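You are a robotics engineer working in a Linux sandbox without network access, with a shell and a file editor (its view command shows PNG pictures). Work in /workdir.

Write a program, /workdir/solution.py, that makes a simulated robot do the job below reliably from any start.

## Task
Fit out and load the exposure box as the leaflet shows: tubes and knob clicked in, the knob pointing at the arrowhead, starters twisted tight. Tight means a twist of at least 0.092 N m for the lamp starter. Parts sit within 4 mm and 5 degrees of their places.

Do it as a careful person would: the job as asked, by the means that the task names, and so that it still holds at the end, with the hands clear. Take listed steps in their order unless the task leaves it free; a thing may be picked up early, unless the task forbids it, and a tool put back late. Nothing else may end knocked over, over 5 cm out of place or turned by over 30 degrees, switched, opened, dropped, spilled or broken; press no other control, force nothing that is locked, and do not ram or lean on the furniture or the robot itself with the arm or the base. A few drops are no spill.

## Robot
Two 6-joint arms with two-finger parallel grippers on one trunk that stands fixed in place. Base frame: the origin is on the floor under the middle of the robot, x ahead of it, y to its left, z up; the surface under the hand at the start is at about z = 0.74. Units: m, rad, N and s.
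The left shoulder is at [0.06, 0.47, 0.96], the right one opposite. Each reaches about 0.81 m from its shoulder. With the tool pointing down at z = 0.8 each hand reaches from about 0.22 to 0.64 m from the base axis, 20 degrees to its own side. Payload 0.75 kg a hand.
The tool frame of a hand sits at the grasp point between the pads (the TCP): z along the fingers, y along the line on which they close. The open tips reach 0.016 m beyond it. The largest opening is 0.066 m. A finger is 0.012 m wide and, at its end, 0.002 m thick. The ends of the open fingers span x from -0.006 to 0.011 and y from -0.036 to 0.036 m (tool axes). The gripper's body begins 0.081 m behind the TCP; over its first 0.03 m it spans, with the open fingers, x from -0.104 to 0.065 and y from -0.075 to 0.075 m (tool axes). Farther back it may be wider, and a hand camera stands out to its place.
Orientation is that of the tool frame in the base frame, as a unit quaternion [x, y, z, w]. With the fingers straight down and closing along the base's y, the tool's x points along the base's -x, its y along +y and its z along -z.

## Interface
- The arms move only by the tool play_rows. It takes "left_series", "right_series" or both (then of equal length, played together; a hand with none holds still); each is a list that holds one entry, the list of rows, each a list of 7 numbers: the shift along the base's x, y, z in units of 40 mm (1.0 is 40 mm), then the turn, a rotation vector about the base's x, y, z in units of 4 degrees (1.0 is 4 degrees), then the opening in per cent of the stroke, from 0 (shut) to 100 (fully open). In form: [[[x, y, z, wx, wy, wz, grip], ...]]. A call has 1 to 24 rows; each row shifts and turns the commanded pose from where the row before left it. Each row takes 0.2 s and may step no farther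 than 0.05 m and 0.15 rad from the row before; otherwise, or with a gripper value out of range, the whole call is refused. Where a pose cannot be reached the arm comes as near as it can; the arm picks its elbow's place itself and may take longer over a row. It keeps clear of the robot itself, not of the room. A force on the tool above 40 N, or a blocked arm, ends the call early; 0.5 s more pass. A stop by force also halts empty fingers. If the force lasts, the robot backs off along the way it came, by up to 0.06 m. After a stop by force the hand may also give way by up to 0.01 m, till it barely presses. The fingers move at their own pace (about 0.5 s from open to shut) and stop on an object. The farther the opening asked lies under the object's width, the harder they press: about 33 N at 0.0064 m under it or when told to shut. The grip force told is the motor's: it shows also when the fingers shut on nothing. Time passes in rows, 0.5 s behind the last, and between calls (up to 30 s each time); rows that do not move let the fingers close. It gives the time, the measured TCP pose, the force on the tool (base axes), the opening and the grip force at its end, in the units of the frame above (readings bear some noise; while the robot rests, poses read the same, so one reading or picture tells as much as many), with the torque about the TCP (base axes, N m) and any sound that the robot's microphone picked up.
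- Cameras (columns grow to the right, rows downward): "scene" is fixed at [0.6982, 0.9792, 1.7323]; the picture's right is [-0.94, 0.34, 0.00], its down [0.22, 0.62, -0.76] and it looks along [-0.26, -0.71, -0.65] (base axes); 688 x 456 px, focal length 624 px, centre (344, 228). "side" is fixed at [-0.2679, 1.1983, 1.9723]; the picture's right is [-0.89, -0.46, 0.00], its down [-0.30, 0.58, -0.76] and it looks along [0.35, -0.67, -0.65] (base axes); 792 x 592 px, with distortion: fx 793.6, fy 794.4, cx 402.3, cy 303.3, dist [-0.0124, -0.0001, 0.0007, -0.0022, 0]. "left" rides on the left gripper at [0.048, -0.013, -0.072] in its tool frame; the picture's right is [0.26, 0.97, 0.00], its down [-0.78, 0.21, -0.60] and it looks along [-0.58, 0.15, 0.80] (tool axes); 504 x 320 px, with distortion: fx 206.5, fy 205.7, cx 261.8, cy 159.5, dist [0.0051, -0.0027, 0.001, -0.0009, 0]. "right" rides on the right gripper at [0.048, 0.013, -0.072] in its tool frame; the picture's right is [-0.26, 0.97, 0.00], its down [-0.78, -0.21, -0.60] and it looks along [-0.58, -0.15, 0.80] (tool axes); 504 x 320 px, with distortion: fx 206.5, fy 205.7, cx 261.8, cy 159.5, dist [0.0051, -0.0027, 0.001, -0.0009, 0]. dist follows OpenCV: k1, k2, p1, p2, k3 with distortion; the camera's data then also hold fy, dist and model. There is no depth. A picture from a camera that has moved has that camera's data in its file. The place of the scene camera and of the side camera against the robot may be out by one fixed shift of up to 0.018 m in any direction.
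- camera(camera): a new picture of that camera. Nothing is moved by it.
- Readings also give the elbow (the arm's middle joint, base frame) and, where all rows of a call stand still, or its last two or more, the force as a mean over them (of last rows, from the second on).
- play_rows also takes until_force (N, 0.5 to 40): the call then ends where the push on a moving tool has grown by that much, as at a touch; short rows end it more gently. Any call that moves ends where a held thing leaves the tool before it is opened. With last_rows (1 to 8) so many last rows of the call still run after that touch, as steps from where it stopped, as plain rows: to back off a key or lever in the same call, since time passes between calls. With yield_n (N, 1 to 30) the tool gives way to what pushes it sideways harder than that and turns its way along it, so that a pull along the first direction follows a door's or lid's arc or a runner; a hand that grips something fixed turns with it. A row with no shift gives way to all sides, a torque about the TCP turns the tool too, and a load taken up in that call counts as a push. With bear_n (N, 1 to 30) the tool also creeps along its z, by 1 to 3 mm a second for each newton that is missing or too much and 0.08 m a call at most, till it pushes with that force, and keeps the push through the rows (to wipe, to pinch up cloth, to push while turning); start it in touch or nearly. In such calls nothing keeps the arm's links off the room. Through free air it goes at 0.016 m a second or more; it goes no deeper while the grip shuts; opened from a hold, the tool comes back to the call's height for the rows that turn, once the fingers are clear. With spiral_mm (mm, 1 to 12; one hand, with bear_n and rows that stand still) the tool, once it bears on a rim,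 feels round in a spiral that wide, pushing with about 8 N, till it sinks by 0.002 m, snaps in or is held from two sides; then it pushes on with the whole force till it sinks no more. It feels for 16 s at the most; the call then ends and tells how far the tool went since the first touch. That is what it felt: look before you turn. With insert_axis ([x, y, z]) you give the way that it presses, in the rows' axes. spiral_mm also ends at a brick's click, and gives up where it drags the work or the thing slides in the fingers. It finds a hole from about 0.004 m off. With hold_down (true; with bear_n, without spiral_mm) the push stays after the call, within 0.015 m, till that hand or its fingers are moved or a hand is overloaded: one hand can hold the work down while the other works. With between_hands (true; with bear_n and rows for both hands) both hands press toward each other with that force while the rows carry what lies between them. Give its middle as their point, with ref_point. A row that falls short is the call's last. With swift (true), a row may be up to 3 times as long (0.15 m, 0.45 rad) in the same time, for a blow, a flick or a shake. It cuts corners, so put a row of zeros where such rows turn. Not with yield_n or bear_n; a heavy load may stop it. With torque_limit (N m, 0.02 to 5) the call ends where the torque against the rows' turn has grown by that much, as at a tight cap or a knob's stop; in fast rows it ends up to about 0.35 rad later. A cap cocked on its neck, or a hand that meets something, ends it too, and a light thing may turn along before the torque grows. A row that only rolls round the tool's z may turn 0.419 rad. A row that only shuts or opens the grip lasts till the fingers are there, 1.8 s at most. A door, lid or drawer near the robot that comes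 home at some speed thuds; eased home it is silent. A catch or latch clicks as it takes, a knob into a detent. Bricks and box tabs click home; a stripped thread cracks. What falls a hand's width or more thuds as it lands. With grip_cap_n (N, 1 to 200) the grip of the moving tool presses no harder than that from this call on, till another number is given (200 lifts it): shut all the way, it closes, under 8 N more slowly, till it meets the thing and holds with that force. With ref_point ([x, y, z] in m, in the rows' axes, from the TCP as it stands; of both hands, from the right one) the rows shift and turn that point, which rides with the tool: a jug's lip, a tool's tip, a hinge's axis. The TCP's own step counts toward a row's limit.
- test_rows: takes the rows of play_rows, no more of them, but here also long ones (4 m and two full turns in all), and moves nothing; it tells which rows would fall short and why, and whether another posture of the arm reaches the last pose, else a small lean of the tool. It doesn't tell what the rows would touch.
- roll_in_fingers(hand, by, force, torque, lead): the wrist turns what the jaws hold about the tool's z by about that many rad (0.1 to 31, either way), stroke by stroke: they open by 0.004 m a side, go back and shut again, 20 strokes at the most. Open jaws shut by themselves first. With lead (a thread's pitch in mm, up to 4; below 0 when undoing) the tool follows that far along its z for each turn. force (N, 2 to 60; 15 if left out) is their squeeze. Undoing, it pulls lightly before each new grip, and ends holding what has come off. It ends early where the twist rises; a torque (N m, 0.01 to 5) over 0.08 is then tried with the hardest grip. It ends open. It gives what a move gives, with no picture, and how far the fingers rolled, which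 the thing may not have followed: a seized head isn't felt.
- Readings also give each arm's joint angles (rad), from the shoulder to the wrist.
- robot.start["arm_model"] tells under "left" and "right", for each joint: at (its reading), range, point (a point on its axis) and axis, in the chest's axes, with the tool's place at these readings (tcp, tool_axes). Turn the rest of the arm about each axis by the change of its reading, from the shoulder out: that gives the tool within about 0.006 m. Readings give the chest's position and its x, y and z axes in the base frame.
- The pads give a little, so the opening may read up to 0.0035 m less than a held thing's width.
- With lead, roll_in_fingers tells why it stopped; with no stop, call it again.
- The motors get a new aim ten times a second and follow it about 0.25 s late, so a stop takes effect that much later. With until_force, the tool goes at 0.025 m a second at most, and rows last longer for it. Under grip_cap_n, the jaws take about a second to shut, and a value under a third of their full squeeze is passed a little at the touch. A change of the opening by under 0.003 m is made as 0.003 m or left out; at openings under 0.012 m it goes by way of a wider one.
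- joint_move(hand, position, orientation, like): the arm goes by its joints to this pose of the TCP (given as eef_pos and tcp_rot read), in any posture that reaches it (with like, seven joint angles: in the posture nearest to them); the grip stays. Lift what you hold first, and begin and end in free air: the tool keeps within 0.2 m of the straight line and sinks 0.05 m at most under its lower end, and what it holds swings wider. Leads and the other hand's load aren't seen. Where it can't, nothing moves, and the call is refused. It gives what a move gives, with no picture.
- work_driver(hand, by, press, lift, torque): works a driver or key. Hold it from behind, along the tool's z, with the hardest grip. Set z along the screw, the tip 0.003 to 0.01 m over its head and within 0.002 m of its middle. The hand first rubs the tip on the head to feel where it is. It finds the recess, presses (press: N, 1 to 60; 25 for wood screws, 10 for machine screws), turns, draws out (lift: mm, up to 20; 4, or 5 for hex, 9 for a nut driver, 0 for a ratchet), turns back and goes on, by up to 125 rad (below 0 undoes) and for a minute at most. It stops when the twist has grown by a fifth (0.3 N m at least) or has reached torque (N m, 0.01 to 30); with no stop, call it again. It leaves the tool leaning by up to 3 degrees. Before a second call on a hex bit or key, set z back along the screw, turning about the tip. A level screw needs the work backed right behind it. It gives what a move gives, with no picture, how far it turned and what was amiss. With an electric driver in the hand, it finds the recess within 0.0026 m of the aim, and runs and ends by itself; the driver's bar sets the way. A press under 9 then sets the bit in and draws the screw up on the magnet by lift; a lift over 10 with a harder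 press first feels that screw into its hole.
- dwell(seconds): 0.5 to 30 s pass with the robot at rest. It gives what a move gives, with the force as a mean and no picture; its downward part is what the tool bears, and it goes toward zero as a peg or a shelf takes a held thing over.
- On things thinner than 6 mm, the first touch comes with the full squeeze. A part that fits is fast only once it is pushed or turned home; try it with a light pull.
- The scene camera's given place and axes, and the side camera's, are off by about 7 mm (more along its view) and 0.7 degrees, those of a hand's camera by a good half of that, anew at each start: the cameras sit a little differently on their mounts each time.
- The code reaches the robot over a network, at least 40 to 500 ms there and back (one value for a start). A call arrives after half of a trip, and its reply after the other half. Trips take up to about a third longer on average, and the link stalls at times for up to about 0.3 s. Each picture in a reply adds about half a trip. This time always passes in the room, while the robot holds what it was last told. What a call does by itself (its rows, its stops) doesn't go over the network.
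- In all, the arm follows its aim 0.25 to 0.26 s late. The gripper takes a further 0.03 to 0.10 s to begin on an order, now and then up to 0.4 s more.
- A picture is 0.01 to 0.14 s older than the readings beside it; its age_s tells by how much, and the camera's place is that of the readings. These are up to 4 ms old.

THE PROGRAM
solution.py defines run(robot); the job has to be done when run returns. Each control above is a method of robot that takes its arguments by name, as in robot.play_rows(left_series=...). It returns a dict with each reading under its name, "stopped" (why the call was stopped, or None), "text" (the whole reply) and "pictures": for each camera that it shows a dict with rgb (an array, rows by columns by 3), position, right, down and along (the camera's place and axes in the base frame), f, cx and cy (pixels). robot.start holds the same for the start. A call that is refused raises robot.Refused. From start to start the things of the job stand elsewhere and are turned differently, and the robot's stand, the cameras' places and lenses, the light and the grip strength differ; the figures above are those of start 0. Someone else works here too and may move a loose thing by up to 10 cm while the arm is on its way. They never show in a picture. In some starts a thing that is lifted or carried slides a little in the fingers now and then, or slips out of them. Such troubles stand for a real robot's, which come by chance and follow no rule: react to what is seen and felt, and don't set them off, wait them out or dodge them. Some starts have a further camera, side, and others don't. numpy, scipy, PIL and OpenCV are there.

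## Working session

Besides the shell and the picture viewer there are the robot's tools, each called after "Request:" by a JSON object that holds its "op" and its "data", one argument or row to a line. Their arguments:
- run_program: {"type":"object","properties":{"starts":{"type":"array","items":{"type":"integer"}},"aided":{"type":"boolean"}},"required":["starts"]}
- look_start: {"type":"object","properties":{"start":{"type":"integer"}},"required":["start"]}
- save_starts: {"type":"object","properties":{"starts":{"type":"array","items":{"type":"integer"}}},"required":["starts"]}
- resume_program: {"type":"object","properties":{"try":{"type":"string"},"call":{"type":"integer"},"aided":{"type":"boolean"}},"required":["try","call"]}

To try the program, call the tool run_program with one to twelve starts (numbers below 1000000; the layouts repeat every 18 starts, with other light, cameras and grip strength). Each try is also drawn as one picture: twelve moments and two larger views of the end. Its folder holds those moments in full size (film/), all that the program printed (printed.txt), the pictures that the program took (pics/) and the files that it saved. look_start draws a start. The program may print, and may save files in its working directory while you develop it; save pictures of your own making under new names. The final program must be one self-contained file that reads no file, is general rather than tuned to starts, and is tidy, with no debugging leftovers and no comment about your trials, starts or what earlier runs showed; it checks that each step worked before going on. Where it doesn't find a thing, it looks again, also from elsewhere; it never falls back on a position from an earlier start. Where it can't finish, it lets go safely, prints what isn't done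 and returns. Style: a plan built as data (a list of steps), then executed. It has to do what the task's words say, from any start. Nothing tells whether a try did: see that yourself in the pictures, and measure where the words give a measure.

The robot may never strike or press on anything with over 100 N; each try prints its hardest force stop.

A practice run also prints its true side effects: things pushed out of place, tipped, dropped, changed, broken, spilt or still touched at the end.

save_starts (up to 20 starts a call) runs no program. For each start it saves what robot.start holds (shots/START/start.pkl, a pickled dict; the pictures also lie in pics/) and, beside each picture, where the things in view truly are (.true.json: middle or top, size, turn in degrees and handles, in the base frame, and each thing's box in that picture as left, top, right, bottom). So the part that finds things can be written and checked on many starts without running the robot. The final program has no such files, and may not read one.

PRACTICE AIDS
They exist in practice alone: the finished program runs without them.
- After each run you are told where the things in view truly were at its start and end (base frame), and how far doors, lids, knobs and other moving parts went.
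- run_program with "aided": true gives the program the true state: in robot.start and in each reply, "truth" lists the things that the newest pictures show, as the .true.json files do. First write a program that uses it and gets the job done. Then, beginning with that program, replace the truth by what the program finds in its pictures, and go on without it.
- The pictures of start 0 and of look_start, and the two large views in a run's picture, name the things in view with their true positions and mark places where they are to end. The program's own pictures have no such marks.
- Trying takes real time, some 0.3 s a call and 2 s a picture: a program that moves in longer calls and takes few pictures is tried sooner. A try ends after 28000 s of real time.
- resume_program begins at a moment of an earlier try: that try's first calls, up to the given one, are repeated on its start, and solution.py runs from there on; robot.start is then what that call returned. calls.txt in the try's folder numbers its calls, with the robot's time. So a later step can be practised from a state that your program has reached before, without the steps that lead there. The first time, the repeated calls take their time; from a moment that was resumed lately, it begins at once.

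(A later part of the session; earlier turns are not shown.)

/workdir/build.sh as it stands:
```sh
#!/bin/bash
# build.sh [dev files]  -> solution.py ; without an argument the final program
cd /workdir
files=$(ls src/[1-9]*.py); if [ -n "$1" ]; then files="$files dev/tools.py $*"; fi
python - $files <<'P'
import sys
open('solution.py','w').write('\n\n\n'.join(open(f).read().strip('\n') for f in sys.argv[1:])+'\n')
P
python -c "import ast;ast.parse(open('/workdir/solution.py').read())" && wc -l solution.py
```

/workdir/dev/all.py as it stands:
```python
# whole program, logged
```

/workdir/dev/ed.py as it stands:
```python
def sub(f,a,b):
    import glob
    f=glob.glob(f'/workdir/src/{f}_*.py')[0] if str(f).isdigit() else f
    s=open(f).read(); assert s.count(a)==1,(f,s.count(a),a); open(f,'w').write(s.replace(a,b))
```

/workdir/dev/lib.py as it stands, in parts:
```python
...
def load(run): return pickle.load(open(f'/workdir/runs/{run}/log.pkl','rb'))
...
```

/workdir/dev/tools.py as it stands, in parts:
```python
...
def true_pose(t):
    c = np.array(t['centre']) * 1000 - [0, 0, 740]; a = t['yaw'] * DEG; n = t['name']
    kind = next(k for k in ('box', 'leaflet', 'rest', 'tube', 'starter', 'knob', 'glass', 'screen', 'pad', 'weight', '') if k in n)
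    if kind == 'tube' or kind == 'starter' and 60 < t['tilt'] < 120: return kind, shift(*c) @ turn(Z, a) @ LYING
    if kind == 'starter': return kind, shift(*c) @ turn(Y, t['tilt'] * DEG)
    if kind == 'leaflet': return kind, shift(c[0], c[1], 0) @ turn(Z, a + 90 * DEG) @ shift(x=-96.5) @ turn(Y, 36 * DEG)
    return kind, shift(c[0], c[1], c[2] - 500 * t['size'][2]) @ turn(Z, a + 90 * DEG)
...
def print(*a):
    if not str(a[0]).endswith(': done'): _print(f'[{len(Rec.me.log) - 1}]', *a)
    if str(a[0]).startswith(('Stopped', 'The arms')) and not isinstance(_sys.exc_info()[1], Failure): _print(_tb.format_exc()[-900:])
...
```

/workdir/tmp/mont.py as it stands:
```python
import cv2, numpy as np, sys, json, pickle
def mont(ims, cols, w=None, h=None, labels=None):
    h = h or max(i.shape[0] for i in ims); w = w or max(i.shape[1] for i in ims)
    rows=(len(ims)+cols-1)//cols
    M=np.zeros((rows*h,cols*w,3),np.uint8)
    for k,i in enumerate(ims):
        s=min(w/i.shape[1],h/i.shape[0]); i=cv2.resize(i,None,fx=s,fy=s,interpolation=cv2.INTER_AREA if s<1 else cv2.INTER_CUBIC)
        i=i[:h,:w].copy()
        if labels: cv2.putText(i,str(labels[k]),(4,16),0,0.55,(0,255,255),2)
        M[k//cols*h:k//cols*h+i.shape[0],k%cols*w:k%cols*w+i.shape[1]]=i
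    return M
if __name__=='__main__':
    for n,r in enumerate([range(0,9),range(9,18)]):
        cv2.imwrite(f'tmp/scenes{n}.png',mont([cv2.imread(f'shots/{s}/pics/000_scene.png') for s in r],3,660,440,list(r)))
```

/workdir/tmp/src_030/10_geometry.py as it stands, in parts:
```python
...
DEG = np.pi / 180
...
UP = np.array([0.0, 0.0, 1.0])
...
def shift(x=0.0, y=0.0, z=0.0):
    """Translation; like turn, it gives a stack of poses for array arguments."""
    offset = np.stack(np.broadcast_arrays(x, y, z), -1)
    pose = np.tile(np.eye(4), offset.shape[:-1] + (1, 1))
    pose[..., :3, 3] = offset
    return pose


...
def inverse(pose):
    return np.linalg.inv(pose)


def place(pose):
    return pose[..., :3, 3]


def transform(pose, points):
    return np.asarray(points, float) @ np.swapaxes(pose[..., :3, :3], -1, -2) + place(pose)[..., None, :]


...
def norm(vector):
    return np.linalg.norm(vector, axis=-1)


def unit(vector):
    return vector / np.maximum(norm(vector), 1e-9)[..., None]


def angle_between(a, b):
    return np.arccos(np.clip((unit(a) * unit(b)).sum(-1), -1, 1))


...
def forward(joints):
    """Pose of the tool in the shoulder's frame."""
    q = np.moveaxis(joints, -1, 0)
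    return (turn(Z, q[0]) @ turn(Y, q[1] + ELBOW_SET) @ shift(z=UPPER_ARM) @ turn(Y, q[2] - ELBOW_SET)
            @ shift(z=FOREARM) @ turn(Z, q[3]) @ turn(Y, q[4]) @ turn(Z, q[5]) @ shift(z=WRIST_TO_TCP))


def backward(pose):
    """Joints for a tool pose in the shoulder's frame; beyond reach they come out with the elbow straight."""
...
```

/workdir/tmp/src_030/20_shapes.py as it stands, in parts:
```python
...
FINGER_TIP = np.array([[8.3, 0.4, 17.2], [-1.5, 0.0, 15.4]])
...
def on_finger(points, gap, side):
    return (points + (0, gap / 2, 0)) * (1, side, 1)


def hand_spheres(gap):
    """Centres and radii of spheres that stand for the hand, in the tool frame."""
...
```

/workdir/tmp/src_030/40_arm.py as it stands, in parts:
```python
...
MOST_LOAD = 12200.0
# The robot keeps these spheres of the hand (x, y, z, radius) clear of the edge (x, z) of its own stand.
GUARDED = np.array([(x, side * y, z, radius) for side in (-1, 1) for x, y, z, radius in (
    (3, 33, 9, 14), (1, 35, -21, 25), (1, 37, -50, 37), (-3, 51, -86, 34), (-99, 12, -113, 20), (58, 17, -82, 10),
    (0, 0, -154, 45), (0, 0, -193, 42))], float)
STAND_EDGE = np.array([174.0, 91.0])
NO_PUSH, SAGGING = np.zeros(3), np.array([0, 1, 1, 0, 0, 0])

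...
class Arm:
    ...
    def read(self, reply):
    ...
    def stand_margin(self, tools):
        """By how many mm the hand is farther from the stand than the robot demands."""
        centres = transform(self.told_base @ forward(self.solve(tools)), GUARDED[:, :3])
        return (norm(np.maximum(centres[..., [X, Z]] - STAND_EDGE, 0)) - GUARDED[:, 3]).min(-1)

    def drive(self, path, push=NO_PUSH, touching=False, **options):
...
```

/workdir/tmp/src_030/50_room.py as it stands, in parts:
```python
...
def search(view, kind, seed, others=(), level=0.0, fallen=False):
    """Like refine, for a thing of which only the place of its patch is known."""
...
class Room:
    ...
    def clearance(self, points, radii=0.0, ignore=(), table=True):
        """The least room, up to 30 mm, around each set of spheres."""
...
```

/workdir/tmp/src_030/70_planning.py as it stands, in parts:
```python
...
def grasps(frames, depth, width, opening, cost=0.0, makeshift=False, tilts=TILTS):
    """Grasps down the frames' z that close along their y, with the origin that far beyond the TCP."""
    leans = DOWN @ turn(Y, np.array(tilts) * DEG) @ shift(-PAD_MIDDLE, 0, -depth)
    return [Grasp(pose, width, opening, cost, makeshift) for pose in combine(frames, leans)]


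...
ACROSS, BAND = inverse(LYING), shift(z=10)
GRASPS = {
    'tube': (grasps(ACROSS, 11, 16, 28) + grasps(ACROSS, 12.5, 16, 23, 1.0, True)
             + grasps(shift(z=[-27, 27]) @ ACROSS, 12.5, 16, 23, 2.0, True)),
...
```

```bash
cd /workdir; cat > tmp/t122.py <<'E'
exec(open('/workdir/dev/lib.py').read())
D=[]
for k in range(2): D+=pickle.load(open(f'/workdir/runs/032_start{k}/sweeps.pkl','rb'))
base=D[1][2]; print(place(base)); TB=[]; FREE=[]
for n,(side,path,b,t) in enumerate(D):
    m=re.search(r'short: rows? ([\d, ]+).*?short by ([\d.]+) m',t)
    if not m:
        FREE.append(base@forward(path[-1])); continue
    first=int(re.findall(r'\d+',m[1])[0])
    if first<6: continue
    P=base@forward(path[first-1]); out=unit((place(P)-place(base))*(1,1,0))
    TB.append(shift(*out*min(1000*float(m[2]),14))@P)
TB=np.array(TB); FREE=np.array(FREE); print(len(TB),len(FREE))
for name,T in ('blocked',TB),('free',FREE):
    C=transform(T,GUARDED[:,:3])
    edge=(norm(np.maximum(C[...,[X,Z]]-STAND_EDGE,0))-GUARDED[:,3]).min(-1)
    rad=norm((C-place(base))[...,:2])-GUARDED[:,3]
    c,r=hand_spheres(46); r=r+8*(r>0); room=Room()
    cl=room.clearance(transform(T,c),r,table=False)
    print(name,'edge margin',np.percentile(edge,[0,10,25,50,75,90,100]).round(),'clear',np.percentile(cl,[0,10,25,50,75,90,100]).round())
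    s=(edge>6)
    print(s.sum(),np.percentile(cl[s],[0,10,25,50,75,90,100]).round())
    if name=='blocked':
        for i in np.flatnonzero(s)[:70]:
            k=rad[i].argmin(); print(i,'edge',edge[i].round(),'cl',cl[i].round(),'sphere',k%8,'rad',rad[i,k].round(),'z',C[i,k,2].round(),'q',backward(inverse(base)@T[i]), 'tcp r',norm((place(T[i])-place(base))[:2]).round())
E
python tmp/t122.py
```

```text
[  60.1 -469.9  219.9]
460 140
blocked edge margin [-10.  -2.  -0.   3.  14.  27.  66.] clear [-48. -26. -13.   0.  12.  18.  30.]
177 [-48. -28. -18.  -7.   6.  15.  30.]
1 edge 15.0 cl -33.0 sphere 3 rad 84.0 z 206.0 q [ 0.25 -0.47  2.78 -0.33  0.79  1.26] tcp r 159.0
5 edge 24.0 cl -7.0 sphere 4 rad 109.0 z 133.0 q [ 0.5   0.07  2.81 -1.92  0.7  -1.56] tcp r 270.0
6 edge 14.0 cl 19.0 sphere 2 rad 97.0 z 177.0 q [-0.21 -0.19  2.56 -0.    1.05 -1.39] tcp r 155.0
7 edge 21.0 cl -18.0 sphere 7 rad 98.0 z 297.0 q [-0.11 -0.43  2.8  -0.02  0.59  0.7 ] tcp r 176.0
10 edge 18.0 cl -5.0 sphere 3 rad 79.0 z 194.0 q [-0.08 -0.45  2.77  0.17  0.68 -1.57] tcp r 175.0
13 edge 22.0 cl 17.0 sphere 4 rad 92.0 z 173.0 q [-0.74  0.12  2.58  0.79  0.88  2.29] tcp r 211.0
14 edge 15.0 cl -4.0 sphere 3 rad 105.0 z 163.0 q [ 0.59 -0.23  2.74 -0.65  0.71 -0.23] tcp r 191.0
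15 edge 11.0 cl -14.0 sphere 7 rad 93.0 z 174.0 q [ 0.34  0.38  2.88 -2.11  0.87  2.87] tcp r 235.0
19 edge 8.0 cl 16.0 sphere 3 rad 96.0 z 155.0 q [ 0.21 -0.14  2.74 -0.56  0.57  2.3 ] tcp r 190.0
20 edge 41.0 cl 9.0 sphere 4 rad 98.0 z 165.0 q [ 0.24  0.2   2.56 -0.77  0.78 -2.24] tcp r 213.0
27 edge 48.0 cl 2.0 sphere 4 rad 100.0 z 159.0 q [ 0.01 -0.12  2.72  0.21  0.25 -2.85] tcp r 234.0
28 edge 15.0 cl -4.0 sphere 2 rad 106.0 z 147.0 q [ 0.6  -0.14  2.65 -0.58  1.   -0.17] tcp r 173.0
29 edge 7.0 cl -10.0 sphere 2 rad 104.0 z 134.0 q [-0.66  0.33  2.57  0.7   1.15 -1.95] tcp r 161.0
35 edge 16.0 cl 4.0 sphere 3 rad 115.0 z 139.0 q [ 0.72 -0.08  2.76 -1.07  0.79  0.3 ] tcp r 212.0
36 edge 58.0 cl -15.0 sphere 4 rad 80.0 z 181.0 q [-0.73 -0.17  2.68  0.9   0.92  1.7 ] tcp r 215.0
37 edge 8.0 cl 14.0 sphere 3 rad 92.0 z 202.0 q [ 0.33 -0.17  2.61 -0.26  0.99 -1.31] tcp r 158.0
39 edge 7.0 cl 6.0 sphere 3 rad 104.0 z 153.0 q [-0.33 -0.11  2.73  0.27  0.5  -1.47] tcp r 186.0
40 edge 10.0 cl -5.0 sphere 7 rad 89.0 z 243.0 q [ 0.47 -0.16  2.9  -1.83  0.41  0.84] tcp r 231.0
42 edge 28.0 cl -9.0 sphere 4 rad 106.0 z 153.0 q [ 0.57  0.26  2.53 -0.54  0.89 -1.96] tcp r 176.0
45 edge 27.0 cl -26.0 sphere 7 rad 63.0 z 289.0 q [-0.61 -0.57  2.92  0.88  0.72 -0.52] tcp r 182.0
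53 edge 13.0 cl -12.0 sphere 3 rad 92.0 z 185.0 q [-0.27 -0.31  2.72  0.13  0.7  -2.21] tcp r 174.0
56 edge 10.0 cl -5.0 sphere 5 rad 114.0 z 164.0 q [-0.14 -0.21  2.72 -0.02  0.62  0.77] tcp r 176.0
59 edge 22.0 cl 30.0 sphere 0 rad 110.0 z 127.0 q [ 0.07  0.09  2.4   0.13  1.28 -1.47] tcp r 155.0
61 edge 11.0 cl -9.0 sphere 5 rad 107.0 z 156.0 q [-0.07 -0.23  2.77  0.08  0.5   0.6 ] tcp r 178.0
66 edge 25.0 cl -28.0 sphere 3 rad 83.0 z 194.0 q [-0.44 -0.3   2.76  0.62  0.82  1.36] tcp r 172.0
69 edge 37.0 cl -10.0 sphere 4 rad 101.0 z 154.0 q [ 0.02 -0.06  2.72 -0.2   0.31 -2.29] tcp r 216.0
70 edge 23.0 cl -17.0 sphere 4 rad 100.0 z 155.0 q [ 0.78  0.17  2.58 -0.63  0.99 -1.7 ] tcp r 172.0
71 edge 20.0 cl -10.0 sphere 3 rad 80.0 z 199.0 q [-0.89 -0.01  2.66  0.7   1.19  0.96] tcp r 161.0
78 edge 14.0 cl -28.0 sphere 4 rad 51.0 z 238.0 q [ 0.63 -0.06  2.66 -0.64  1.2  -2.36] tcp r 154.0
79 edge 24.0 cl -16.0 sphere 7 rad 79.0 z 250.0 q [ 0.77 -0.23  2.93 -1.28  0.66  2.07] tcp r 195.0
91 edge 22.0 cl 3.0 sphere 5 rad 99.0 z 142.0 q [ 0.51 -0.12  2.86 -1.14  0.65  1.41] tcp r 191.0
93 edge 16.0 cl -11.0 sphere 5 rad 104.0 z 188.0 q [-0.97 -0.13  2.77  1.    1.03 -0.59] tcp r 195.0
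102 edge 14.0 cl -45.0 sphere 4 rad 56.0 z 205.0 q [-0.65 -0.2   2.8   0.92  0.82  2.59] tcp r 189.0
105 edge 12.0 cl -5.0 sphere 7 rad 94.0 z 225.0 q [ 0.59  0.    2.89 -1.58  0.9   0.38] tcp r 228.0
106 edge 42.0 cl 2.0 sphere 4 rad 102.0 z 154.0 q [-0.01  0.    2.65  0.48  0.45  2.12] tcp r 221.0
107 edge 34.0 cl 2.0 sphere 4 rad 102.0 z 145.0 q [-0.06  0.05  2.66  0.22  0.32  2.41] tcp r 222.0
111 edge 31.0 cl -4.0 sphere 7 rad 94.0 z 299.0 q [-0.22 -0.47  2.81  0.14  0.47  0.99] tcp r 199.0
113 edge 7.0 cl -15.0 sphere 4 rad 113.0 z 130.0 q [-0.47  0.39  2.49  0.82  0.74  2.13] tcp r 222.0
115 edge 7.0 cl -7.0 sphere 3 rad 93.0 z 197.0 q [ 0.06 -0.3   2.68 -0.02  0.83 -1.1 ] tcp r 164.0
120 edge 26.0 cl 16.0 sphere 3 rad 99.0 z 161.0 q [ 0.79  0.12  2.7  -1.06  1.11  2.9 ] tcp r 208.0
123 edge 20.0 cl 3.0 sphere 5 rad 99.0 z 160.0 q [ 1.02 -0.19  2.8  -1.01  0.97  1.21] tcp r 194.0
127 edge 9.0 cl -22.0 sphere 3 rad 111.0 z 142.0 q [ 1.04  0.12  2.64 -0.94  1.13  0.14] tcp r 201.0
128 edge 19.0 cl -16.0 sphere 3 rad 84.0 z 182.0 q [ 0.47 -0.3   2.74 -0.64  0.88  2.76] tcp r 176.0
129 edge 8.0 cl -35.0 sphere 4 rad 112.0 z 133.0 q [ 0.73  0.46  2.44 -0.53  0.9  -2.11] tcp r 175.0
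130 edge 11.0 cl -33.0 sphere 4 rad 89.0 z 175.0 q [ 0.03 -0.21  2.79 -0.03  0.41  2.4 ] tcp r 185.0
131 edge 9.0 cl -7.0 sphere 3 rad 111.0 z 133.0 q [ 0.5  -0.03  2.75 -0.97  0.89  0.47] tcp r 193.0
132 edge 11.0 cl -17.0 sphere 3 rad 96.0 z 190.0 q [-0.02 -0.35  2.74 -0.13  0.7   1.05] tcp r 169.0
135 edge 45.0 cl -22.0 sphere 4 rad 66.0 z 195.0 q [-0.62 -0.29  2.81  1.1   0.76  2.34] tcp r 219.0
137 edge 11.0 cl -12.0 sphere 5 rad 107.0 z 151.0 q [ 0.74  0.31  2.6  -0.8   1.14  1.25] tcp r 173.0
138 edge 15.0 cl -28.0 sphere 3 rad 84.0 z 207.0 q [ 0.15 -0.4   2.7  -0.08  0.85 -2.06] tcp r 159.0
139 edge 24.0 cl 6.0 sphere 3 rad 87.0 z 181.0 q [ 0.22 -0.45  2.8   0.03  0.5  -1.63] tcp r 194.0
144 edge 7.0 cl 13.0 sphere 2 rad 110.0 z 166.0 q [-0.34 -0.04  2.5   0.14  1.13 -2.26] tcp r 156.0
145 edge 24.0 cl -18.0 sphere 3 rad 84.0 z 200.0 q [ 0.6  -0.    2.69 -0.75  1.15  2.11] tcp r 163.0
150 edge 17.0 cl -11.0 sphere 4 rad 115.0 z 127.0 q [-0.58  0.19  2.59  1.05  0.5   2.08] tcp r 255.0
154 edge 6.0 cl 9.0 sphere 3 rad 112.0 z 148.0 q [-0.03 -0.06  2.71 -0.24  0.49  1.36] tcp r 189.0
156 edge 15.0 cl -23.0 sphere 3 rad 82.0 z 204.0 q [-0.21 -0.37  2.69  0.41  0.97 -2.55] tcp r 161.0
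160 edge 17.0 cl 1.0 sphere 5 rad 109.0 z 137.0 q [-0.52  0.12  2.71  0.89  0.78 -1.22] tcp r 185.0
161 edge 22.0 cl -7.0 sphere 7 rad 87.0 z 257.0 q [ 0.14 -0.25  2.9  -1.8   0.48 -0.45] tcp r 246.0
164 edge 22.0 cl 5.0 sphere 4 rad 97.0 z 163.0 q [-0.72  0.27  2.55  0.93  0.95  2.28] tcp r 219.0
165 edge 12.0 cl 9.0 sphere 7 rad 105.0 z 142.0 q [ 0.46  0.59  2.8  -2.57  1.2   0.57] tcp r 294.0
166 edge 7.0 cl -28.0 sphere 3 rad 91.0 z 196.0 q [ 0.08 -0.3   2.68  0.03  0.85 -2.24] tcp r 157.0
167 edge 14.0 cl -38.0 sphere 4 rad 89.0 z 221.0 q [-0.11 -0.34  2.71  0.    0.77 -2.34] tcp r 166.0
169 edge 36.0 cl 15.0 sphere 4 rad 108.0 z 147.0 q [-0.3   0.05  2.64  0.09  0.31  2.61] tcp r 235.0
170 edge 13.0 cl -25.0 sphere 3 rad 110.0 z 138.0 q [ 0.66  0.24  2.59 -0.89  1.04 -0.38] tcp r 199.0
172 edge 10.0 cl 2.0 sphere 4 rad 111.0 z 134.0 q [ 0.53  0.18  2.57 -0.87  0.89 -1.52] tcp r 216.0
173 edge 23.0 cl 6.0 sphere 3 rad 93.0 z 167.0 q [ 0.36 -0.38  2.82 -0.58  0.44  2.47] tcp r 204.0
174 edge 27.0 cl -25.0 sphere 3 rad 101.0 z 174.0 q [-0.29 -0.19  2.78  0.8   0.65  1.3 ] tcp r 193.0
176 edge 23.0 cl 1.0 sphere 4 rad 79.0 z 185.0 q [-0.32  0.08  2.6   0.42  0.78  2.7 ] tcp r 174.0
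177 edge 31.0 cl 4.0 sphere 5 rad 100.0 z 154.0 q [ 0.41 -0.09  2.77 -0.87  0.78  1.27] tcp r 185.0
178 edge 7.0 cl 8.0 sphere 7 rad 104.0 z 244.0 q [-0.42 -0.12  2.86  2.48  0.46  0.34] tcp r 281.0
free edge margin [-9.  0.  5. 10. 20. 28. 52.] clear [-60. -21.  -9.  11.  19.  27.  30.]
98 [-60. -23. -13.   9.  23.  30.  30.]
```

```bash
cd /workdir; cat >> tmp/t122.py <<'E'
print('----')
C=transform(TB,GUARDED[:,:3]); edge=(norm(np.maximum(C[...,[X,Z]]-STAND_EDGE,0))-GUARDED[:,3]).min(-1); q=backward(inverse(base)@TB)
for z0 in (80,100,110,120,130,140):
    d=(norm(C-(60,-470,z0))-GUARDED[:,3]).min(-1); s=(edge>6)&(q[:,2]<2.78)
    CF=transform(FREE,GUARDED[:,:3]); df=(norm(CF-(60,-470,z0))-GUARDED[:,3]).min(-1)
    print(z0,np.percentile(d[s],[0,10,25,50,75,90,100]).round(),np.percentile(df,[0,10,25,50]).round())
d=(norm(C-(60,-470,115))-GUARDED[:,3]).min(-1)-112
m=np.minimum(edge,d)
print(np.percentile(m,[0,10,25,50,75,90,95,100]).round())
print(np.c_[m,q][m>5])
E
python tmp/t122.py | sed -n '/----/,$p'
```

```text
----
80 [109. 116. 118. 122. 124. 128. 133.] [106. 113. 118. 126.]
100 [101. 108. 110. 113. 116. 118. 120.] [ 99. 109. 113. 123.]
110 [ 99. 104. 107. 109. 113. 114. 118.] [ 94. 106. 111. 122.]
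120 [ 96. 100. 103. 106. 111. 112. 116.] [ 89. 102. 109. 121.]
130 [ 89.  96. 100. 104. 109. 112. 116.] [ 85.  99. 108. 120.]
140 [ 82.  92.  97. 102. 108. 112. 116.] [ 82.  96. 107. 119.]
[-24. -10.  -6.  -2.   0.   2.   3.   6.]
[[ 5.61  0.29  0.48  2.43 -0.56  1.07 -1.63]]
```

```bash
cd /workdir; cat > tmp/t123.py <<'E'
exec(open('/workdir/dev/lib.py').read())
np.set_printoptions(precision=1)
R=[]
for run in sorted(os.listdir('/workdir/runs')):
    if run[:3] not in ('027','028','030','031'): continue
    try: log=load(run)
    except Exception: continue
    pend=None
    for i,(n,kw,r,t) in enumerate(log):
        st=t.get('stack',[])
        if t.get('step','').startswith('tube') and st[-3:]==['close_on','grip','command']:
            tool=log[i-1][3]['goal']; P=t['pose']
            tips=transform(P,on_finger(FINGER_TIP,16,1))[:,2].min(),transform(P,on_finger(FINGER_TIP,16,-1))[:,2].min()
            tr=[true_pose(x)[1] for e in log[max(0,i-8):i] for x in e[2].get('truth',[]) if 'lamp tube' in x['name']]
            tz=min(tr,key=lambda M:norm(place(M)-place(P)))[2,3] if tr else np.nan
            pend=[run,i,round(tz,1),round(tool[2,3],1),round(P[2,3]-tool[2,3],1),round(min(tips),1),round(angle_between(P[:3,2],-UP)/DEG),round(1000*r[t['side']+'_finger_gap'],1)]
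            if 'notes' in t: print(*pend,t['notes']); pend=None
        if pend and 'held_after' in t:
            R.append((pend[2],pend[5],pend[6],t['held_after'][2,3],pend[7])); pend=None
R=np.array(R)
for name,s in ('table',R[:,0]<10),('rest',R[:,0]>=10):
    print(name,s.sum())
    for k,w in enumerate(('true z','tips z','tilt','depth seen','gap')): print('  ',w,np.percentile(R[s,k],[0,5,25,50,75,95,100]))
E
python tmp/t123.py
```

```text
027_start119 79 13.0 23.4 -1.2 3.8 10 20.9 ['SETBACK the fingers did not shut on the tube']
030_start204 80 13.0 22.2 -0.7 3.1 10 20.7 ['SETBACK the fingers did not shut on the tube']
030_start204 94 13.0 23.7 -0.3 5.0 10 19.7 ['SETBACK the fingers did not shut on the tube']
031_start211 81 13.0 22.4 0.2 4.2 10 20.2 ['SETBACK the fingers did not shut on the tube']
table 65
   true z [8. 8. 8. 8. 8. 9. 9.]
   tips z [-1.1 -0.7 -0.2  0.5  1.7  4.1  5.6]
   tilt [ 0.   0.   0.   0.   0.  19.2 24. ]
   depth seen [ 8.7  8.7  9.3 10.  11.  14.3 15.1]
   gap [14.3 14.4 14.4 14.5 14.6 14.6 14.8]
rest 62
   true z [10. 13. 13. 13. 13. 13. 13.]
   tips z [0.6 4.4 5.5 5.9 6.6 7.8 9.9]
   tilt [ 0.   0.   0.   0.  10.  15.9 24. ]
   depth seen [ 8.7  9.2 10.  10.6 11.9 13.4 15. ]
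   gap [14.3 14.4 14.4 14.5 14.6 14.6 14.8]
```

```bash
cd /workdir; cat > tmp/ed1.py <<'E'
exec(open('dev/ed.py').read())
sub(40,'''# The robot keeps these spheres of the hand (x, y, z, radius) clear of the edge (x, z) of its own stand.
''','''# The robot keeps these spheres of the hand (x, y, z, radius) clear of its stand's edge (x, z) and of a ball-shaped
# plinth under each shoulder.
''')
sub(40,'''STAND_EDGE = np.array([174.0, 91.0])
''','''STAND_EDGE, PLINTH_MIDDLE, PLINTH_RADIUS = np.array([174.0, 91.0]), np.array([0, 0, -110.0]), 113.0
''')
sub(40,'''        return (norm(np.maximum(centres[..., [X, Z]] - STAND_EDGE, 0)) - GUARDED[:, 3]).min(-1)
''','''        to_edge = norm(np.maximum(centres[..., [X, Z]] - STAND_EDGE, 0))
        to_plinth = norm(centres - place(self.told_base) - PLINTH_MIDDLE) - PLINTH_RADIUS
        return (np.minimum(to_edge, to_plinth) - GUARDED[:, 3]).min(-1)
''')
sub(70,"grasps(ACROSS, 11, 16, 28)","grasps(ACROSS, 12, 16, 28)")
E
python tmp/ed1.py; ./build.sh dev/all.py; cat tmp/t96.py; time python dev/mock.py 0 | tail -5
```

```text
2101 solution.py
# plan of every layout: legs with tilt, elbow at pick / leave (lifted 30)
exec(open('/workdir/dev/lib.py').read())
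exec(open('/workdir/src/88_plan.py').read())
from multiprocessing import Pool
look_for=lambda *a:None
def job(k):
    arms,room=layout(k); o=f'{k:2d} '; legs=0; worst=9
    for step in PLAN[:-1]:
        goal=goal_of(room,step); begun=place(goal); s=''
        for n in range(5):
            if not room.loose(step.kind): s+='?'; break
            try: thing,leg=choose(arms,room,step.kind,goal,begun)
            except Setback: s+='NONE'; break
            end=leg.end@leg.grasp.pose; e=[leg.arm.solve(lifted(T,30))[2] for T in(leg.tool,end)]; worst=min(worst,*e)
            s+=f"{leg.arm.side[0]}{angle_between(leg.tool[:3,Z],-UP)/DEG:.0f}"+(f'/{angle_between(end[:3,Z],-UP)/DEG:.0f}' if step.kind=='starter' and not leg.last else '')+(f'g{GRASPS[step.kind].index(leg.grasp)}' if step.kind=='glass' else '')+(f'!{min(e):.2f}' if min(e)<.55 else '')+' '
            thing.pose=leg.end; begun=thing.middle; legs+=1
            if leg.last: thing.fitted=True; break
        else: s+='LOOP'
        if not room.all(step.kind): room.things.append(Thing(step.kind,goal,True))
        o+=f'{step.kind[:2]}[{s.strip()}] '
    return o+f'legs {legs}'
print(*Pool(2).map(job,range(18)),sep='\n')
time 685.0000000000139 cpu 104 calls 391
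real	1m34.664s
user	1m42.710s
sys	0m1.039s
```

Request:
{"op": "run_program", "data": {
  "starts": [217,219,220,221,223,224],
  "aided": true
}}

```text
start 217: the program ran to its end; ended at 796 s after 478 calls; force stops 0; side effects: none; picture: runs/033_start217/film.png
truly, at the start (base frame, m): framed glass middle [0.539, 0.394, 0.749], turned 14.0 degrees; pink coated screen middle [0.288, 0.298, 0.754], turned -114.0 degrees; pressure pad middle [0.252, -0.292, 0.765], turned -92.0 degrees; red ring weight middle [0.253, -0.405, 0.75], turned -91.0 degrees; red ring weight middle [0.388, -0.385, 0.75], turned -72.0 degrees; lamp tube middle [0.45, -0.306, 0.753], turned -90.0 degrees; lamp starter middle [0.529, -0.138, 0.75], turned 102.0 degrees; lamp tube middle [0.486, -0.307, 0.753], turned -90.0 degrees; lamp starter middle [0.454, -0.206, 0.758], turned -117.0 degrees; lamp tube middle [0.632, -0.306, 0.748], turned 110.0 degrees; lamp starter middle [0.386, -0.227, 0.75], turned -9.0 degrees; timer knob middle [0.484, -0.479, 0.748], turned -92.0 degrees; tube rest middle [0.487, -0.307, 0.746], turned -90.0 degrees; exposure box middle [0.385, 0.001, 0.767], turned -90.0 degrees; exposure leaflet middle [0.665, 0.037, 0.873], turned -93.0 degrees
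truly, at the end (base frame, m): framed glass middle [0.386, 0.049, 0.795], turned -90.0 degrees; pink coated screen middle [0.384, 0.048, 0.805], turned 90.0 degrees; pressure pad middle [0.386, 0.049, 0.818], turned 90.0 degrees; red ring weight middle [0.385, 0.092, 0.824], turned 156.0 degrees; red ring weight middle [0.386, 0.008, 0.824], turned -9.0 degrees; lamp tube middle [0.427, 0.05, 0.762], turned -90.0 degrees; lamp starter middle [0.44, -0.092, 0.78], turned -177.0 degrees; lamp tube middle [0.385, 0.05, 0.762], turned -90.0 degrees; lamp starter middle [0.395, -0.092, 0.78], turned 119.0 degrees; lamp tube middle [0.343, 0.05, 0.762], turned 90.0 degrees; lamp starter middle [0.35, -0.092, 0.78], turned -162.0 degrees; timer knob middle [0.327, -0.133, 0.783], turned -90.0 degrees; tube rest middle [0.486, -0.306, 0.746], turned -91.0 degrees
[463] centring, attempt 1: the pad or the screen was 4.5 mm off
time 796.0 cpu 64 calls 479

start 219: the program ran to its end; ended at 1095 s after 545 calls; force stops 0; side effects: none; picture: runs/033_start219/film.png
truly, at the start (base frame, m): framed glass middle [0.649, 0.422, 0.749], turned 77.0 degrees; pink coated screen middle [0.427, 0.395, 0.754], turned -81.0 degrees; pressure pad middle [0.306, -0.217, 0.765], turned -123.0 degrees; red ring weight middle [0.282, -0.342, 0.75], turned -9.0 degrees; red ring weight middle [0.632, -0.327, 0.75], turned 166.0 degrees; lamp tube middle [0.483, -0.281, 0.753], turned -92.0 degrees; lamp starter middle [0.563, -0.134, 0.75], turned -155.0 degrees; lamp tube middle [0.519, -0.282, 0.753], turned -92.0 degrees; lamp starter middle [0.499, -0.153, 0.758], turned -102.0 degrees; lamp tube middle [0.555, -0.284, 0.753], turned -92.0 degrees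; lamp starter middle [0.408, -0.242, 0.75], turned 18.0 degrees; timer knob middle [0.437, -0.383, 0.748], turned -17.0 degrees; exposure box middle [0.435, 0.051, 0.767], turned -90.0 degrees; tube rest middle [0.52, -0.282, 0.746], turned -92.0 degrees; exposure leaflet middle [0.728, -0.016, 0.873], turned -85.0 degrees
truly, at the end (base frame, m): framed glass middle [0.434, 0.099, 0.795], turned -90.0 degrees; pink coated screen middle [0.436, 0.099, 0.805], turned -90.0 degrees; pressure pad middle [0.436, 0.099, 0.818], turned -90.0 degrees; red ring weight middle [0.436, 0.058, 0.824], turned -142.0 degrees; red ring weight middle [0.436, 0.141, 0.824], turned -98.0 degrees; lamp tube middle [0.477, 0.1, 0.762], turned -90.0 degrees; lamp starter middle [0.444, -0.042, 0.78], turned 43.0 degrees; lamp tube middle [0.435, 0.1, 0.762], turned -90.0 degrees; lamp starter middle [0.489, -0.042, 0.78], turned 173.0 degrees; lamp tube middle [0.393, 0.1, 0.762], turned -90.0 degrees; lamp starter middle [0.399, -0.042, 0.78], turned 42.0 degrees; timer knob middle [0.376, -0.083, 0.783], turned -90.0 degrees; tube rest middle [0.517, -0.283, 0.746], turned -92.0 degrees
[503] centring, attempt 1: the pad or the screen was 3.3 mm off
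[530] centring, attempt 2: the pad or the screen was 2.8 mm off
time 1095.0 cpu 74 calls 546

start 220: the program ran to its end; ended at 950 s after 537 calls; force stops 0; side effects: none; picture: runs/033_start220/film.png
truly, at the start (base frame, m): framed glass middle [0.597, 0.402, 0.749], turned -150.0 degrees; pink coated screen middle [0.339, 0.363, 0.754], turned -167.0 degrees; pressure pad middle [0.309, -0.197, 0.765], turned -85.0 degrees; red ring weight middle [0.33, -0.334, 0.75], turned -65.0 degrees; red ring weight middle [0.431, -0.359, 0.75], turned -107.0 degrees; lamp tube middle [0.494, -0.267, 0.753], turned -89.0 degrees; lamp starter middle [0.42, -0.144, 0.75], turned 40.0 degrees; lamp tube middle [0.53, -0.266, 0.753], turned -89.0 degrees; lamp starter middle [0.398, -0.21, 0.75], turned 73.0 degrees; lamp tube middle [0.566, -0.266, 0.753], turned -89.0 degrees; lamp starter middle [0.425, -0.271, 0.75], turned -132.0 degrees; timer knob middle [0.332, -0.452, 0.748], turned 76.0 degrees; exposure box middle [0.435, 0.051, 0.767], turned -90.0 degrees; tube rest middle [0.531, -0.266, 0.746], turned -89.0 degrees; exposure leaflet middle [0.728, 0.049, 0.873], turned -86.0 degrees
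truly, at the end (base frame, m): framed glass middle [0.435, 0.099, 0.795], turned -90.0 degrees; pink coated screen middle [0.434, 0.098, 0.805], turned 90.0 degrees; pressure pad middle [0.434, 0.1, 0.818], turned -90.0 degrees; red ring weight middle [0.434, 0.059, 0.824], turned 165.0 degrees; red ring weight middle [0.434, 0.143, 0.824], turned -82.0 degrees; lamp tube middle [0.477, 0.1, 0.762], turned -90.0 degrees; lamp starter middle [0.49, -0.042, 0.78], turned 168.0 degrees; lamp tube middle [0.435, 0.1, 0.762], turned -90.0 degrees; lamp starter middle [0.445, -0.042, 0.78], turned -156.0 degrees; lamp tube middle [0.393, 0.1, 0.762], turned -90.0 degrees; lamp starter middle [0.4, -0.042, 0.78], turned 58.0 degrees; timer knob middle [0.377, -0.083, 0.783], turned -90.0 degrees; tube rest middle [0.528, -0.267, 0.746], turned -89.0 degrees
time 949.6 cpu 80 calls 538

start 221: the program ran to its end; ended at 1145 s after 528 calls; force stops 0; side effects: none; picture: runs/033_start221/film.png
truly, at the start (base frame, m): framed glass middle [0.666, 0.438, 0.749], turned -150.0 degrees; pink coated screen middle [0.336, 0.359, 0.754], turned -61.0 degrees; pressure pad middle [0.284, -0.175, 0.765], turned -97.0 degrees; red ring weight middle [0.362, -0.411, 0.75], turned 175.0 degrees; red ring weight middle [0.368, -0.349, 0.75], turned -90.0 degrees; lamp tube middle [0.511, -0.207, 0.753], turned -100.0 degrees; lamp starter middle [0.415, -0.168, 0.75], turned -163.0 degrees; lamp tube middle [0.547, -0.214, 0.753], turned -100.0 degrees; lamp starter middle [0.374, -0.257, 0.75], turned 159.0 degrees; lamp tube middle [0.687, -0.326, 0.748], turned 116.0 degrees; lamp starter middle [0.459, -0.321, 0.758], turned -101.0 degrees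; timer knob middle [0.514, -0.362, 0.748], turned 151.0 degrees; exposure box middle [0.435, 0.051, 0.767], turned -90.0 degrees; tube rest middle [0.547, -0.214, 0.746], turned -100.0 degrees; exposure leaflet middle [0.778, 0.07, 0.873], turned -91.0 degrees
truly, at the end (base frame, m): framed glass middle [0.434, 0.1, 0.795], turned -90.0 degrees; pink coated screen middle [0.436, 0.099, 0.805], turned -90.0 degrees; pressure pad middle [0.437, 0.099, 0.818], turned -90.0 degrees; red ring weight middle [0.437, 0.141, 0.824], turned 158.0 degrees; red ring weight middle [0.438, 0.057, 0.824], turned 123.0 degrees; lamp tube middle [0.477, 0.1, 0.762], turned -90.0 degrees; lamp starter middle [0.49, -0.042, 0.78], turned 152.0 degrees; lamp tube middle [0.435, 0.1, 0.762], turned -90.0 degrees; lamp starter middle [0.445, -0.042, 0.78], turned -138.0 degrees; lamp tube middle [0.393, 0.1, 0.762], turned -90.0 degrees; lamp starter middle [0.4, -0.042, 0.78], turned -163.0 degrees; timer knob middle [0.377, -0.083, 0.783], turned -90.0 degrees
time 1145.0 cpu 73 calls 529

start 223: the program ran to its end; ended at 842 s after 432 calls; force stops 0; side effects: none; picture: runs/033_start223/film.png
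truly, at the start (base frame, m): framed glass middle [0.573, 0.377, 0.749], turned -99.0 degrees; pink coated screen middle [0.353, 0.364, 0.754], turned 59.0 degrees; pressure pad middle [0.247, -0.282, 0.765], turned 94.0 degrees; red ring weight middle [0.351, -0.401, 0.75], turned 47.0 degrees; red ring weight middle [0.524, -0.444, 0.75], turned -93.0 degrees; lamp tube middle [0.433, -0.322, 0.753], turned -74.0 degrees; lamp starter middle [0.344, -0.202, 0.75], turned -147.0 degrees; lamp tube middle [0.468, -0.312, 0.753], turned -74.0 degrees; lamp starter middle [0.459, -0.208, 0.758], turned -78.0 degrees; lamp tube middle [0.654, -0.293, 0.748], turned 85.0 degrees; lamp starter middle [0.335, -0.325, 0.75], turned 77.0 degrees; timer knob middle [0.459, -0.474, 0.748], turned -46.0 degrees; exposure box middle [0.385, 0.001, 0.767], turned -90.0 degrees; tube rest middle [0.468, -0.312, 0.746], turned -74.0 degrees
truly, at the end (base frame, m): framed glass middle [0.385, 0.049, 0.795], turned -90.0 degrees; pink coated screen middle [0.383, 0.047, 0.805], turned -90.0 degrees; pressure pad middle [0.384, 0.047, 0.818], turned -90.0 degrees; red ring weight middle [0.383, 0.006, 0.824], turned 85.0 degrees; red ring weight middle [0.383, 0.09, 0.824], turned -95.0 degrees; lamp tube middle [0.385, 0.05, 0.762], turned 90.0 degrees; lamp starter middle [0.395, -0.092, 0.78], turned 157.0 degrees; lamp tube middle [0.427, 0.05, 0.762], turned -90.0 degrees; lamp starter middle [0.44, -0.092, 0.78], turned -175.0 degrees; lamp tube middle [0.343, 0.05, 0.762], turned 90.0 degrees; lamp starter middle [0.35, -0.092, 0.78], turned -147.0 degrees; timer knob middle [0.327, -0.133, 0.783], turned -89.0 degrees; tube rest middle [0.467, -0.312, 0.746], turned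 -74.0 degrees
time 842.2 cpu 61 calls 433

start 224: the program ran to its end; ended at 877 s after 519 calls; force stops 0; side effects: none; picture: runs/033_start224/film.png
truly, at the start (base frame, m): framed glass middle [0.551, 0.42, 0.749], turned -126.0 degrees; pink coated screen middle [0.281, 0.45, 0.754], turned -89.0 degrees; pressure pad middle [0.269, -0.324, 0.765], turned -134.0 degrees; red ring weight middle [0.294, -0.5, 0.75], turned -45.0 degrees; red ring weight middle [0.314, -0.155, 0.75], turned 124.0 degrees; lamp tube middle [0.449, -0.254, 0.753], turned -89.0 degrees; lamp starter middle [0.496, -0.138, 0.75], turned 94.0 degrees; lamp tube middle [0.569, -0.221, 0.748], turned 94.0 degrees; lamp starter middle [0.406, -0.154, 0.758], turned -97.0 degrees; lamp tube middle [0.547, -0.378, 0.748], turned 5.0 degrees; lamp starter middle [0.382, -0.325, 0.75], turned 51.0 degrees; timer knob middle [0.422, -0.419, 0.748], turned 168.0 degrees; tube rest middle [0.486, -0.253, 0.746], turned -89.0 degrees; exposure box middle [0.385, 0.051, 0.767], turned -90.0 degrees; lid middle [0.77, -0.55, 0.821], turned -102.0 degrees; empty gold ink tub middle [0.77, -0.55, 0.781], turned -102.0 degrees
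truly, at the end (base frame, m): framed glass middle [0.384, 0.099, 0.795], turned -90.0 degrees; pink coated screen middle [0.384, 0.1, 0.805], turned 90.0 degrees; pressure pad middle [0.386, 0.099, 0.818], turned 90.0 degrees; red ring weight middle [0.387, 0.142, 0.824], turned -83.0 degrees; red ring weight middle [0.386, 0.058, 0.824], turned 80.0 degrees; lamp tube middle [0.385, 0.1, 0.762], turned 90.0 degrees; lamp starter middle [0.44, -0.042, 0.78], turned -177.0 degrees; lamp tube middle [0.427, 0.1, 0.762], turned 90.0 degrees; lamp starter middle [0.395, -0.042, 0.78], turned -178.0 degrees; lamp tube middle [0.343, 0.1, 0.762], turned -90.0 degrees; lamp starter middle [0.35, -0.042, 0.78], turned -148.0 degrees; timer knob middle [0.327, -0.083, 0.783], turned -91.0 degrees; tube rest middle [0.488, -0.252, 0.746], turned -89.0 degrees
[504] centring, attempt 1: the pad or the screen was 2.7 mm off
time 876.6 cpu 72 calls 520
```

```bash
cd /workdir; cat tmp/t119.py; python tmp/t119.py 2>&1 | tail -40
```

```text
exec(open('/workdir/dev/lib.py').read())
np.set_printoptions(precision=1)
for run in sorted(os.listdir('/workdir/runs')):
    if run<'028': continue
    try: log=load(run)
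    except Exception: continue
    for i,(n,kw,r,t) in enumerate(log):
        if t.get('step')=='centring' and any('misfit' in x for x in t.get('notes',[])):
            M=np.array([[float(v) for v in x.split()[1:] if v!='|'] for x in t['notes'] if 'misfit' in x])
            T={}
            for e in log[:i+1]:
                for x in e[2].get('truth',[]): T[true_pose(x)[0]]=x
            b=np.array(T['box']['centre'][:2])*1000+(0,49)
            o=f'{run} {i}'
            for k,m in (('pad',M[:3]),('screen',M[3:6])):
                o+=f" | {k} est {m.mean(0)[[0,1,5]]} sd {m.std(0)[[0,1,5]]} true {np.array(T[k]['centre'][:2])*1000-b} {(T[k]['yaw']+180)%180-90:.0f}"
            print(o)
028_start201 490 | pad est [0.4 2.7 0.7] sd [0.1 0.6 0. ] true [1. 3.] 0 | screen est [0.2 1.2 0.9] sd [0.1 0.4 0.1] true [1. 1.] 1
028_start201 523 | pad est [0.6 0.7 0. ] sd [0.  0.6 0. ] true [1. 1.] 0 | screen est [1.3 0.9 0.6] sd [0.2 1.3 0.1] true [1. 0.] 0
028_start202 547 | pad est [ 0.3  2.6 -1.3] sd [0.4 0.8 0.2] true [-1.  2.] -1 | screen est [ 0.6  1.5 -0.4] sd [0.2 0.1 0.1] true [0. 2.] -1
028_start203 616 | pad est [1.2 1.1 0.3] sd [0.8 1.3 0.1] true [2. 2.] 0 | screen est [1.2 1.2 0.6] sd [0.1 0.3 0. ] true [1. 1.] 0
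028_start204 714 | pad est [ 2.4  4.8 -0.2] sd [0.7 0.9 0.1] true [3. 4.] -1 | screen est [2.7 3.6 0.1] sd [0.6 1.3 0.1] true [3. 3.] 0
028_start204 746 | pad est [1.  0.1 0.2] sd [0.7 0.9 0.3] true [ 1. -1.] 0 | screen est [ 0.2 -1.4  0.3] sd [1.  1.  0.2] true [ 0. -1.] 0
028_start205 440 | pad est [1.6 2.2 1.5] sd [0.2 0.5 0. ] true [2. 2.] 1 | screen est [ 0.8 -0.1  1.1] sd [0.1 0.5 0. ] true [ 1. -1.] 1
028_start205 469 | pad est [-1.8  2.1  0.3] sd [0.3 0.4 0.2] true [-2.  2.] 0 | screen est [-1.5 -0.4  0.2] sd [0.8 1.7 0.1] true [-2.  0.] 0
030_start200 582 | pad est [-0.1  2.  -0.9] sd [0.4 0.7 0.1] true [0. 1.] -1 | screen est [-0.2  0.2 -0.2] sd [0.4 0.4 0.1] true [0. 0.] 0
030_start204 593 | pad est [ 1.3 -0.4 -0.1] sd [0.5 0.5 0.2] true [1. 0.] 0 | screen est [0.2 1.9 0.3] sd [0.4 1.3 0.2] true [0. 1.] 0
030_start207 487 | pad est [-0.5  1.3 -0.1] sd [0.4 0.5 0.1] true [0. 1.] 0 | screen est [0.2 1.8 0.1] sd [0.4 1.3 0.1] true [0. 1.] 0
030_start208 518 | pad est [1.  2.1 2. ] sd [0.6 0.7 0.5] true [2. 2.] 2 | screen est [1.2 2.  1. ] sd [0.2 0.2 0.1] true [2. 2.] 1
030_start209 546 | pad est [-0.4  0.7  0.1] sd [0.4 0.6 0. ] true [0. 0.] 0 | screen est [0.1 0.6 0. ] sd [0.9 0.6 0.1] true [-1.  0.] 0
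030_start210 551 | pad est [ 0.4  1.  -0.4] sd [0.4 0.4 0.1] true [1. 1.] 0 | screen est [ 0.6  1.  -0.1] sd [0.4 1.  0.1] true [1. 0.] 0
031_start211 613 | pad est [-0.1  0.8 -0.3] sd [0.5 0.7 0.1] true [0. 0.] 0 | screen est [-0.2  1.3 -0.4] sd [0.7 1.2 0.2] true [0. 1.] 0
031_start212 539 | pad est [ 0.8  0.1 -0.8] sd [0.3 0.7 0.1] true [ 0. -1.] -1 | screen est [ 1.3  0.1 -0.3] sd [0.1 1.2 0. ] true [ 1. -1.] 0
031_start213 564 | pad est [-0.6  1.5  0.3] sd [0.3 0.7 0.1] true [0. 1.] 0 | screen est [-0.2  0.1  0.2] sd [0.3 1.2 0.1] true [ 0. -1.] 0
031_start214 503 | pad est [1.1 2.8 0. ] sd [0.6 0.8 0.1] true [1. 1.] 0 | screen est [ 0.8  1.2 -0.3] sd [0.1 0.1 0.2] true [1. 1.] 0
031_start214 535 | pad est [-1.  -1.1  0.1] sd [0.3 0.5 0.2] true [-1. -2.] 0 | screen est [-2.3 -3.2 -0.2] sd [0.2 0.2 0.1] true [-3. -4.] 0
031_start214 565 | pad est [-0.2  0.9 -0.1] sd [0.4 0.7 0.1] true [0. 0.] 0 | screen est [-0.3  0.4  0. ] sd [0.6 1.1 0.1] true [-1. -1.] 0
031_start215 478 | pad est [ 1.1  1.9 -0. ] sd [0.5 0.5 0.2] true [2. 1.] 0 | screen est [0.7 1.5 0.6] sd [0.5 0.4 0.2] true [1. 2.] 1
031_start216 455 | pad est [-0.2  2.6  0. ] sd [0.4 0.5 0.1] true [0. 2.] 0 | screen est [-0.6  0.7  0.5] sd [0.5 0.5 0.2] true [-1.  0.] 0
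031_start216 484 | pad est [ 1.4 -0.3 -0.1] sd [0.4 0.4 0.2] true [ 2. -1.] 0 | screen est [ 0.5 -0.9  0.1] sd [0.5 1.1 0.2] true [ 1. -2.] 0
033_start217 444 | pad est [1.5 4.2 0.5] sd [0.2 0.6 0.1] true [1. 4.] 1 | screen est [0.4 3.2 0. ] sd [0.2 2.3 0.2] true [0. 1.] 0
033_start217 475 | pad est [ 0.9 -0.2  0.1] sd [0.3 0.7 0. ] true [ 1. -1.] 0 | screen est [-1.1 -0.6  0. ] sd [0.4 1.2 0. ] true [-1. -2.] 0
033_start219 487 | pad est [ 3.1  0.9 -0.2] sd [0.3 0.7 0.1] true [3. 0.] 0 | screen est [2.1 1.8 0. ] sd [0.1 0.9 0.1] true [2. 1.] 0
033_start219 515 | pad est [ 0.2 -0.1  0.1] sd [0.2 0.5 0. ] true [0. 0.] 0 | screen est [-1.2 -2.5  0.1] sd [0.7 1.1 0. ] true [-2. -2.] 0
033_start219 542 | pad est [1. 0. 0.] sd [0.5 0.7 0.1] true [ 1. -1.] 0 | screen est [ 1.8 -0.4 -0. ] sd [0.4 0.9 0.1] true [ 1. -1.] 0
033_start220 534 | pad est [-0.7  1.  -0.3] sd [0.1 0.5 0.1] true [-1.  0.] 0 | screen est [-0.2 -2.2 -0.4] sd [0.6 0.7 0.1] true [-1. -2.] 0
033_start221 525 | pad est [ 1.7 -0.3  0.4] sd [0.5 0.7 0.1] true [ 2. -1.] 0 | screen est [ 1.5 -0.7  0.5] sd [1.1 1.4 0.2] true [ 1. -1.] 0
033_start223 429 | pad est [-1.1 -1.8  0.3] sd [0.2 0.3 0. ] true [-1. -3.] 0 | screen est [-0.8 -1.9 -0.3] sd [0.8 0.3 0. ] true [-2. -3.] 0
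033_start224 483 | pad est [2.3 1.4 0.4] sd [0.4 0.5 0. ] true [2. 0.] 0 | screen est [1.2 2.5 0.1] sd [0.5 1.2 0. ] true [1. 1.] 0
033_start224 516 | pad est [ 0.5  0.1 -0.2] sd [0.4 0.5 0.1] true [ 1. -1.] 0 | screen est [-0.6  0.7  0. ] sd [0.5 1.  0.2] true [-1.  0.] 0
```

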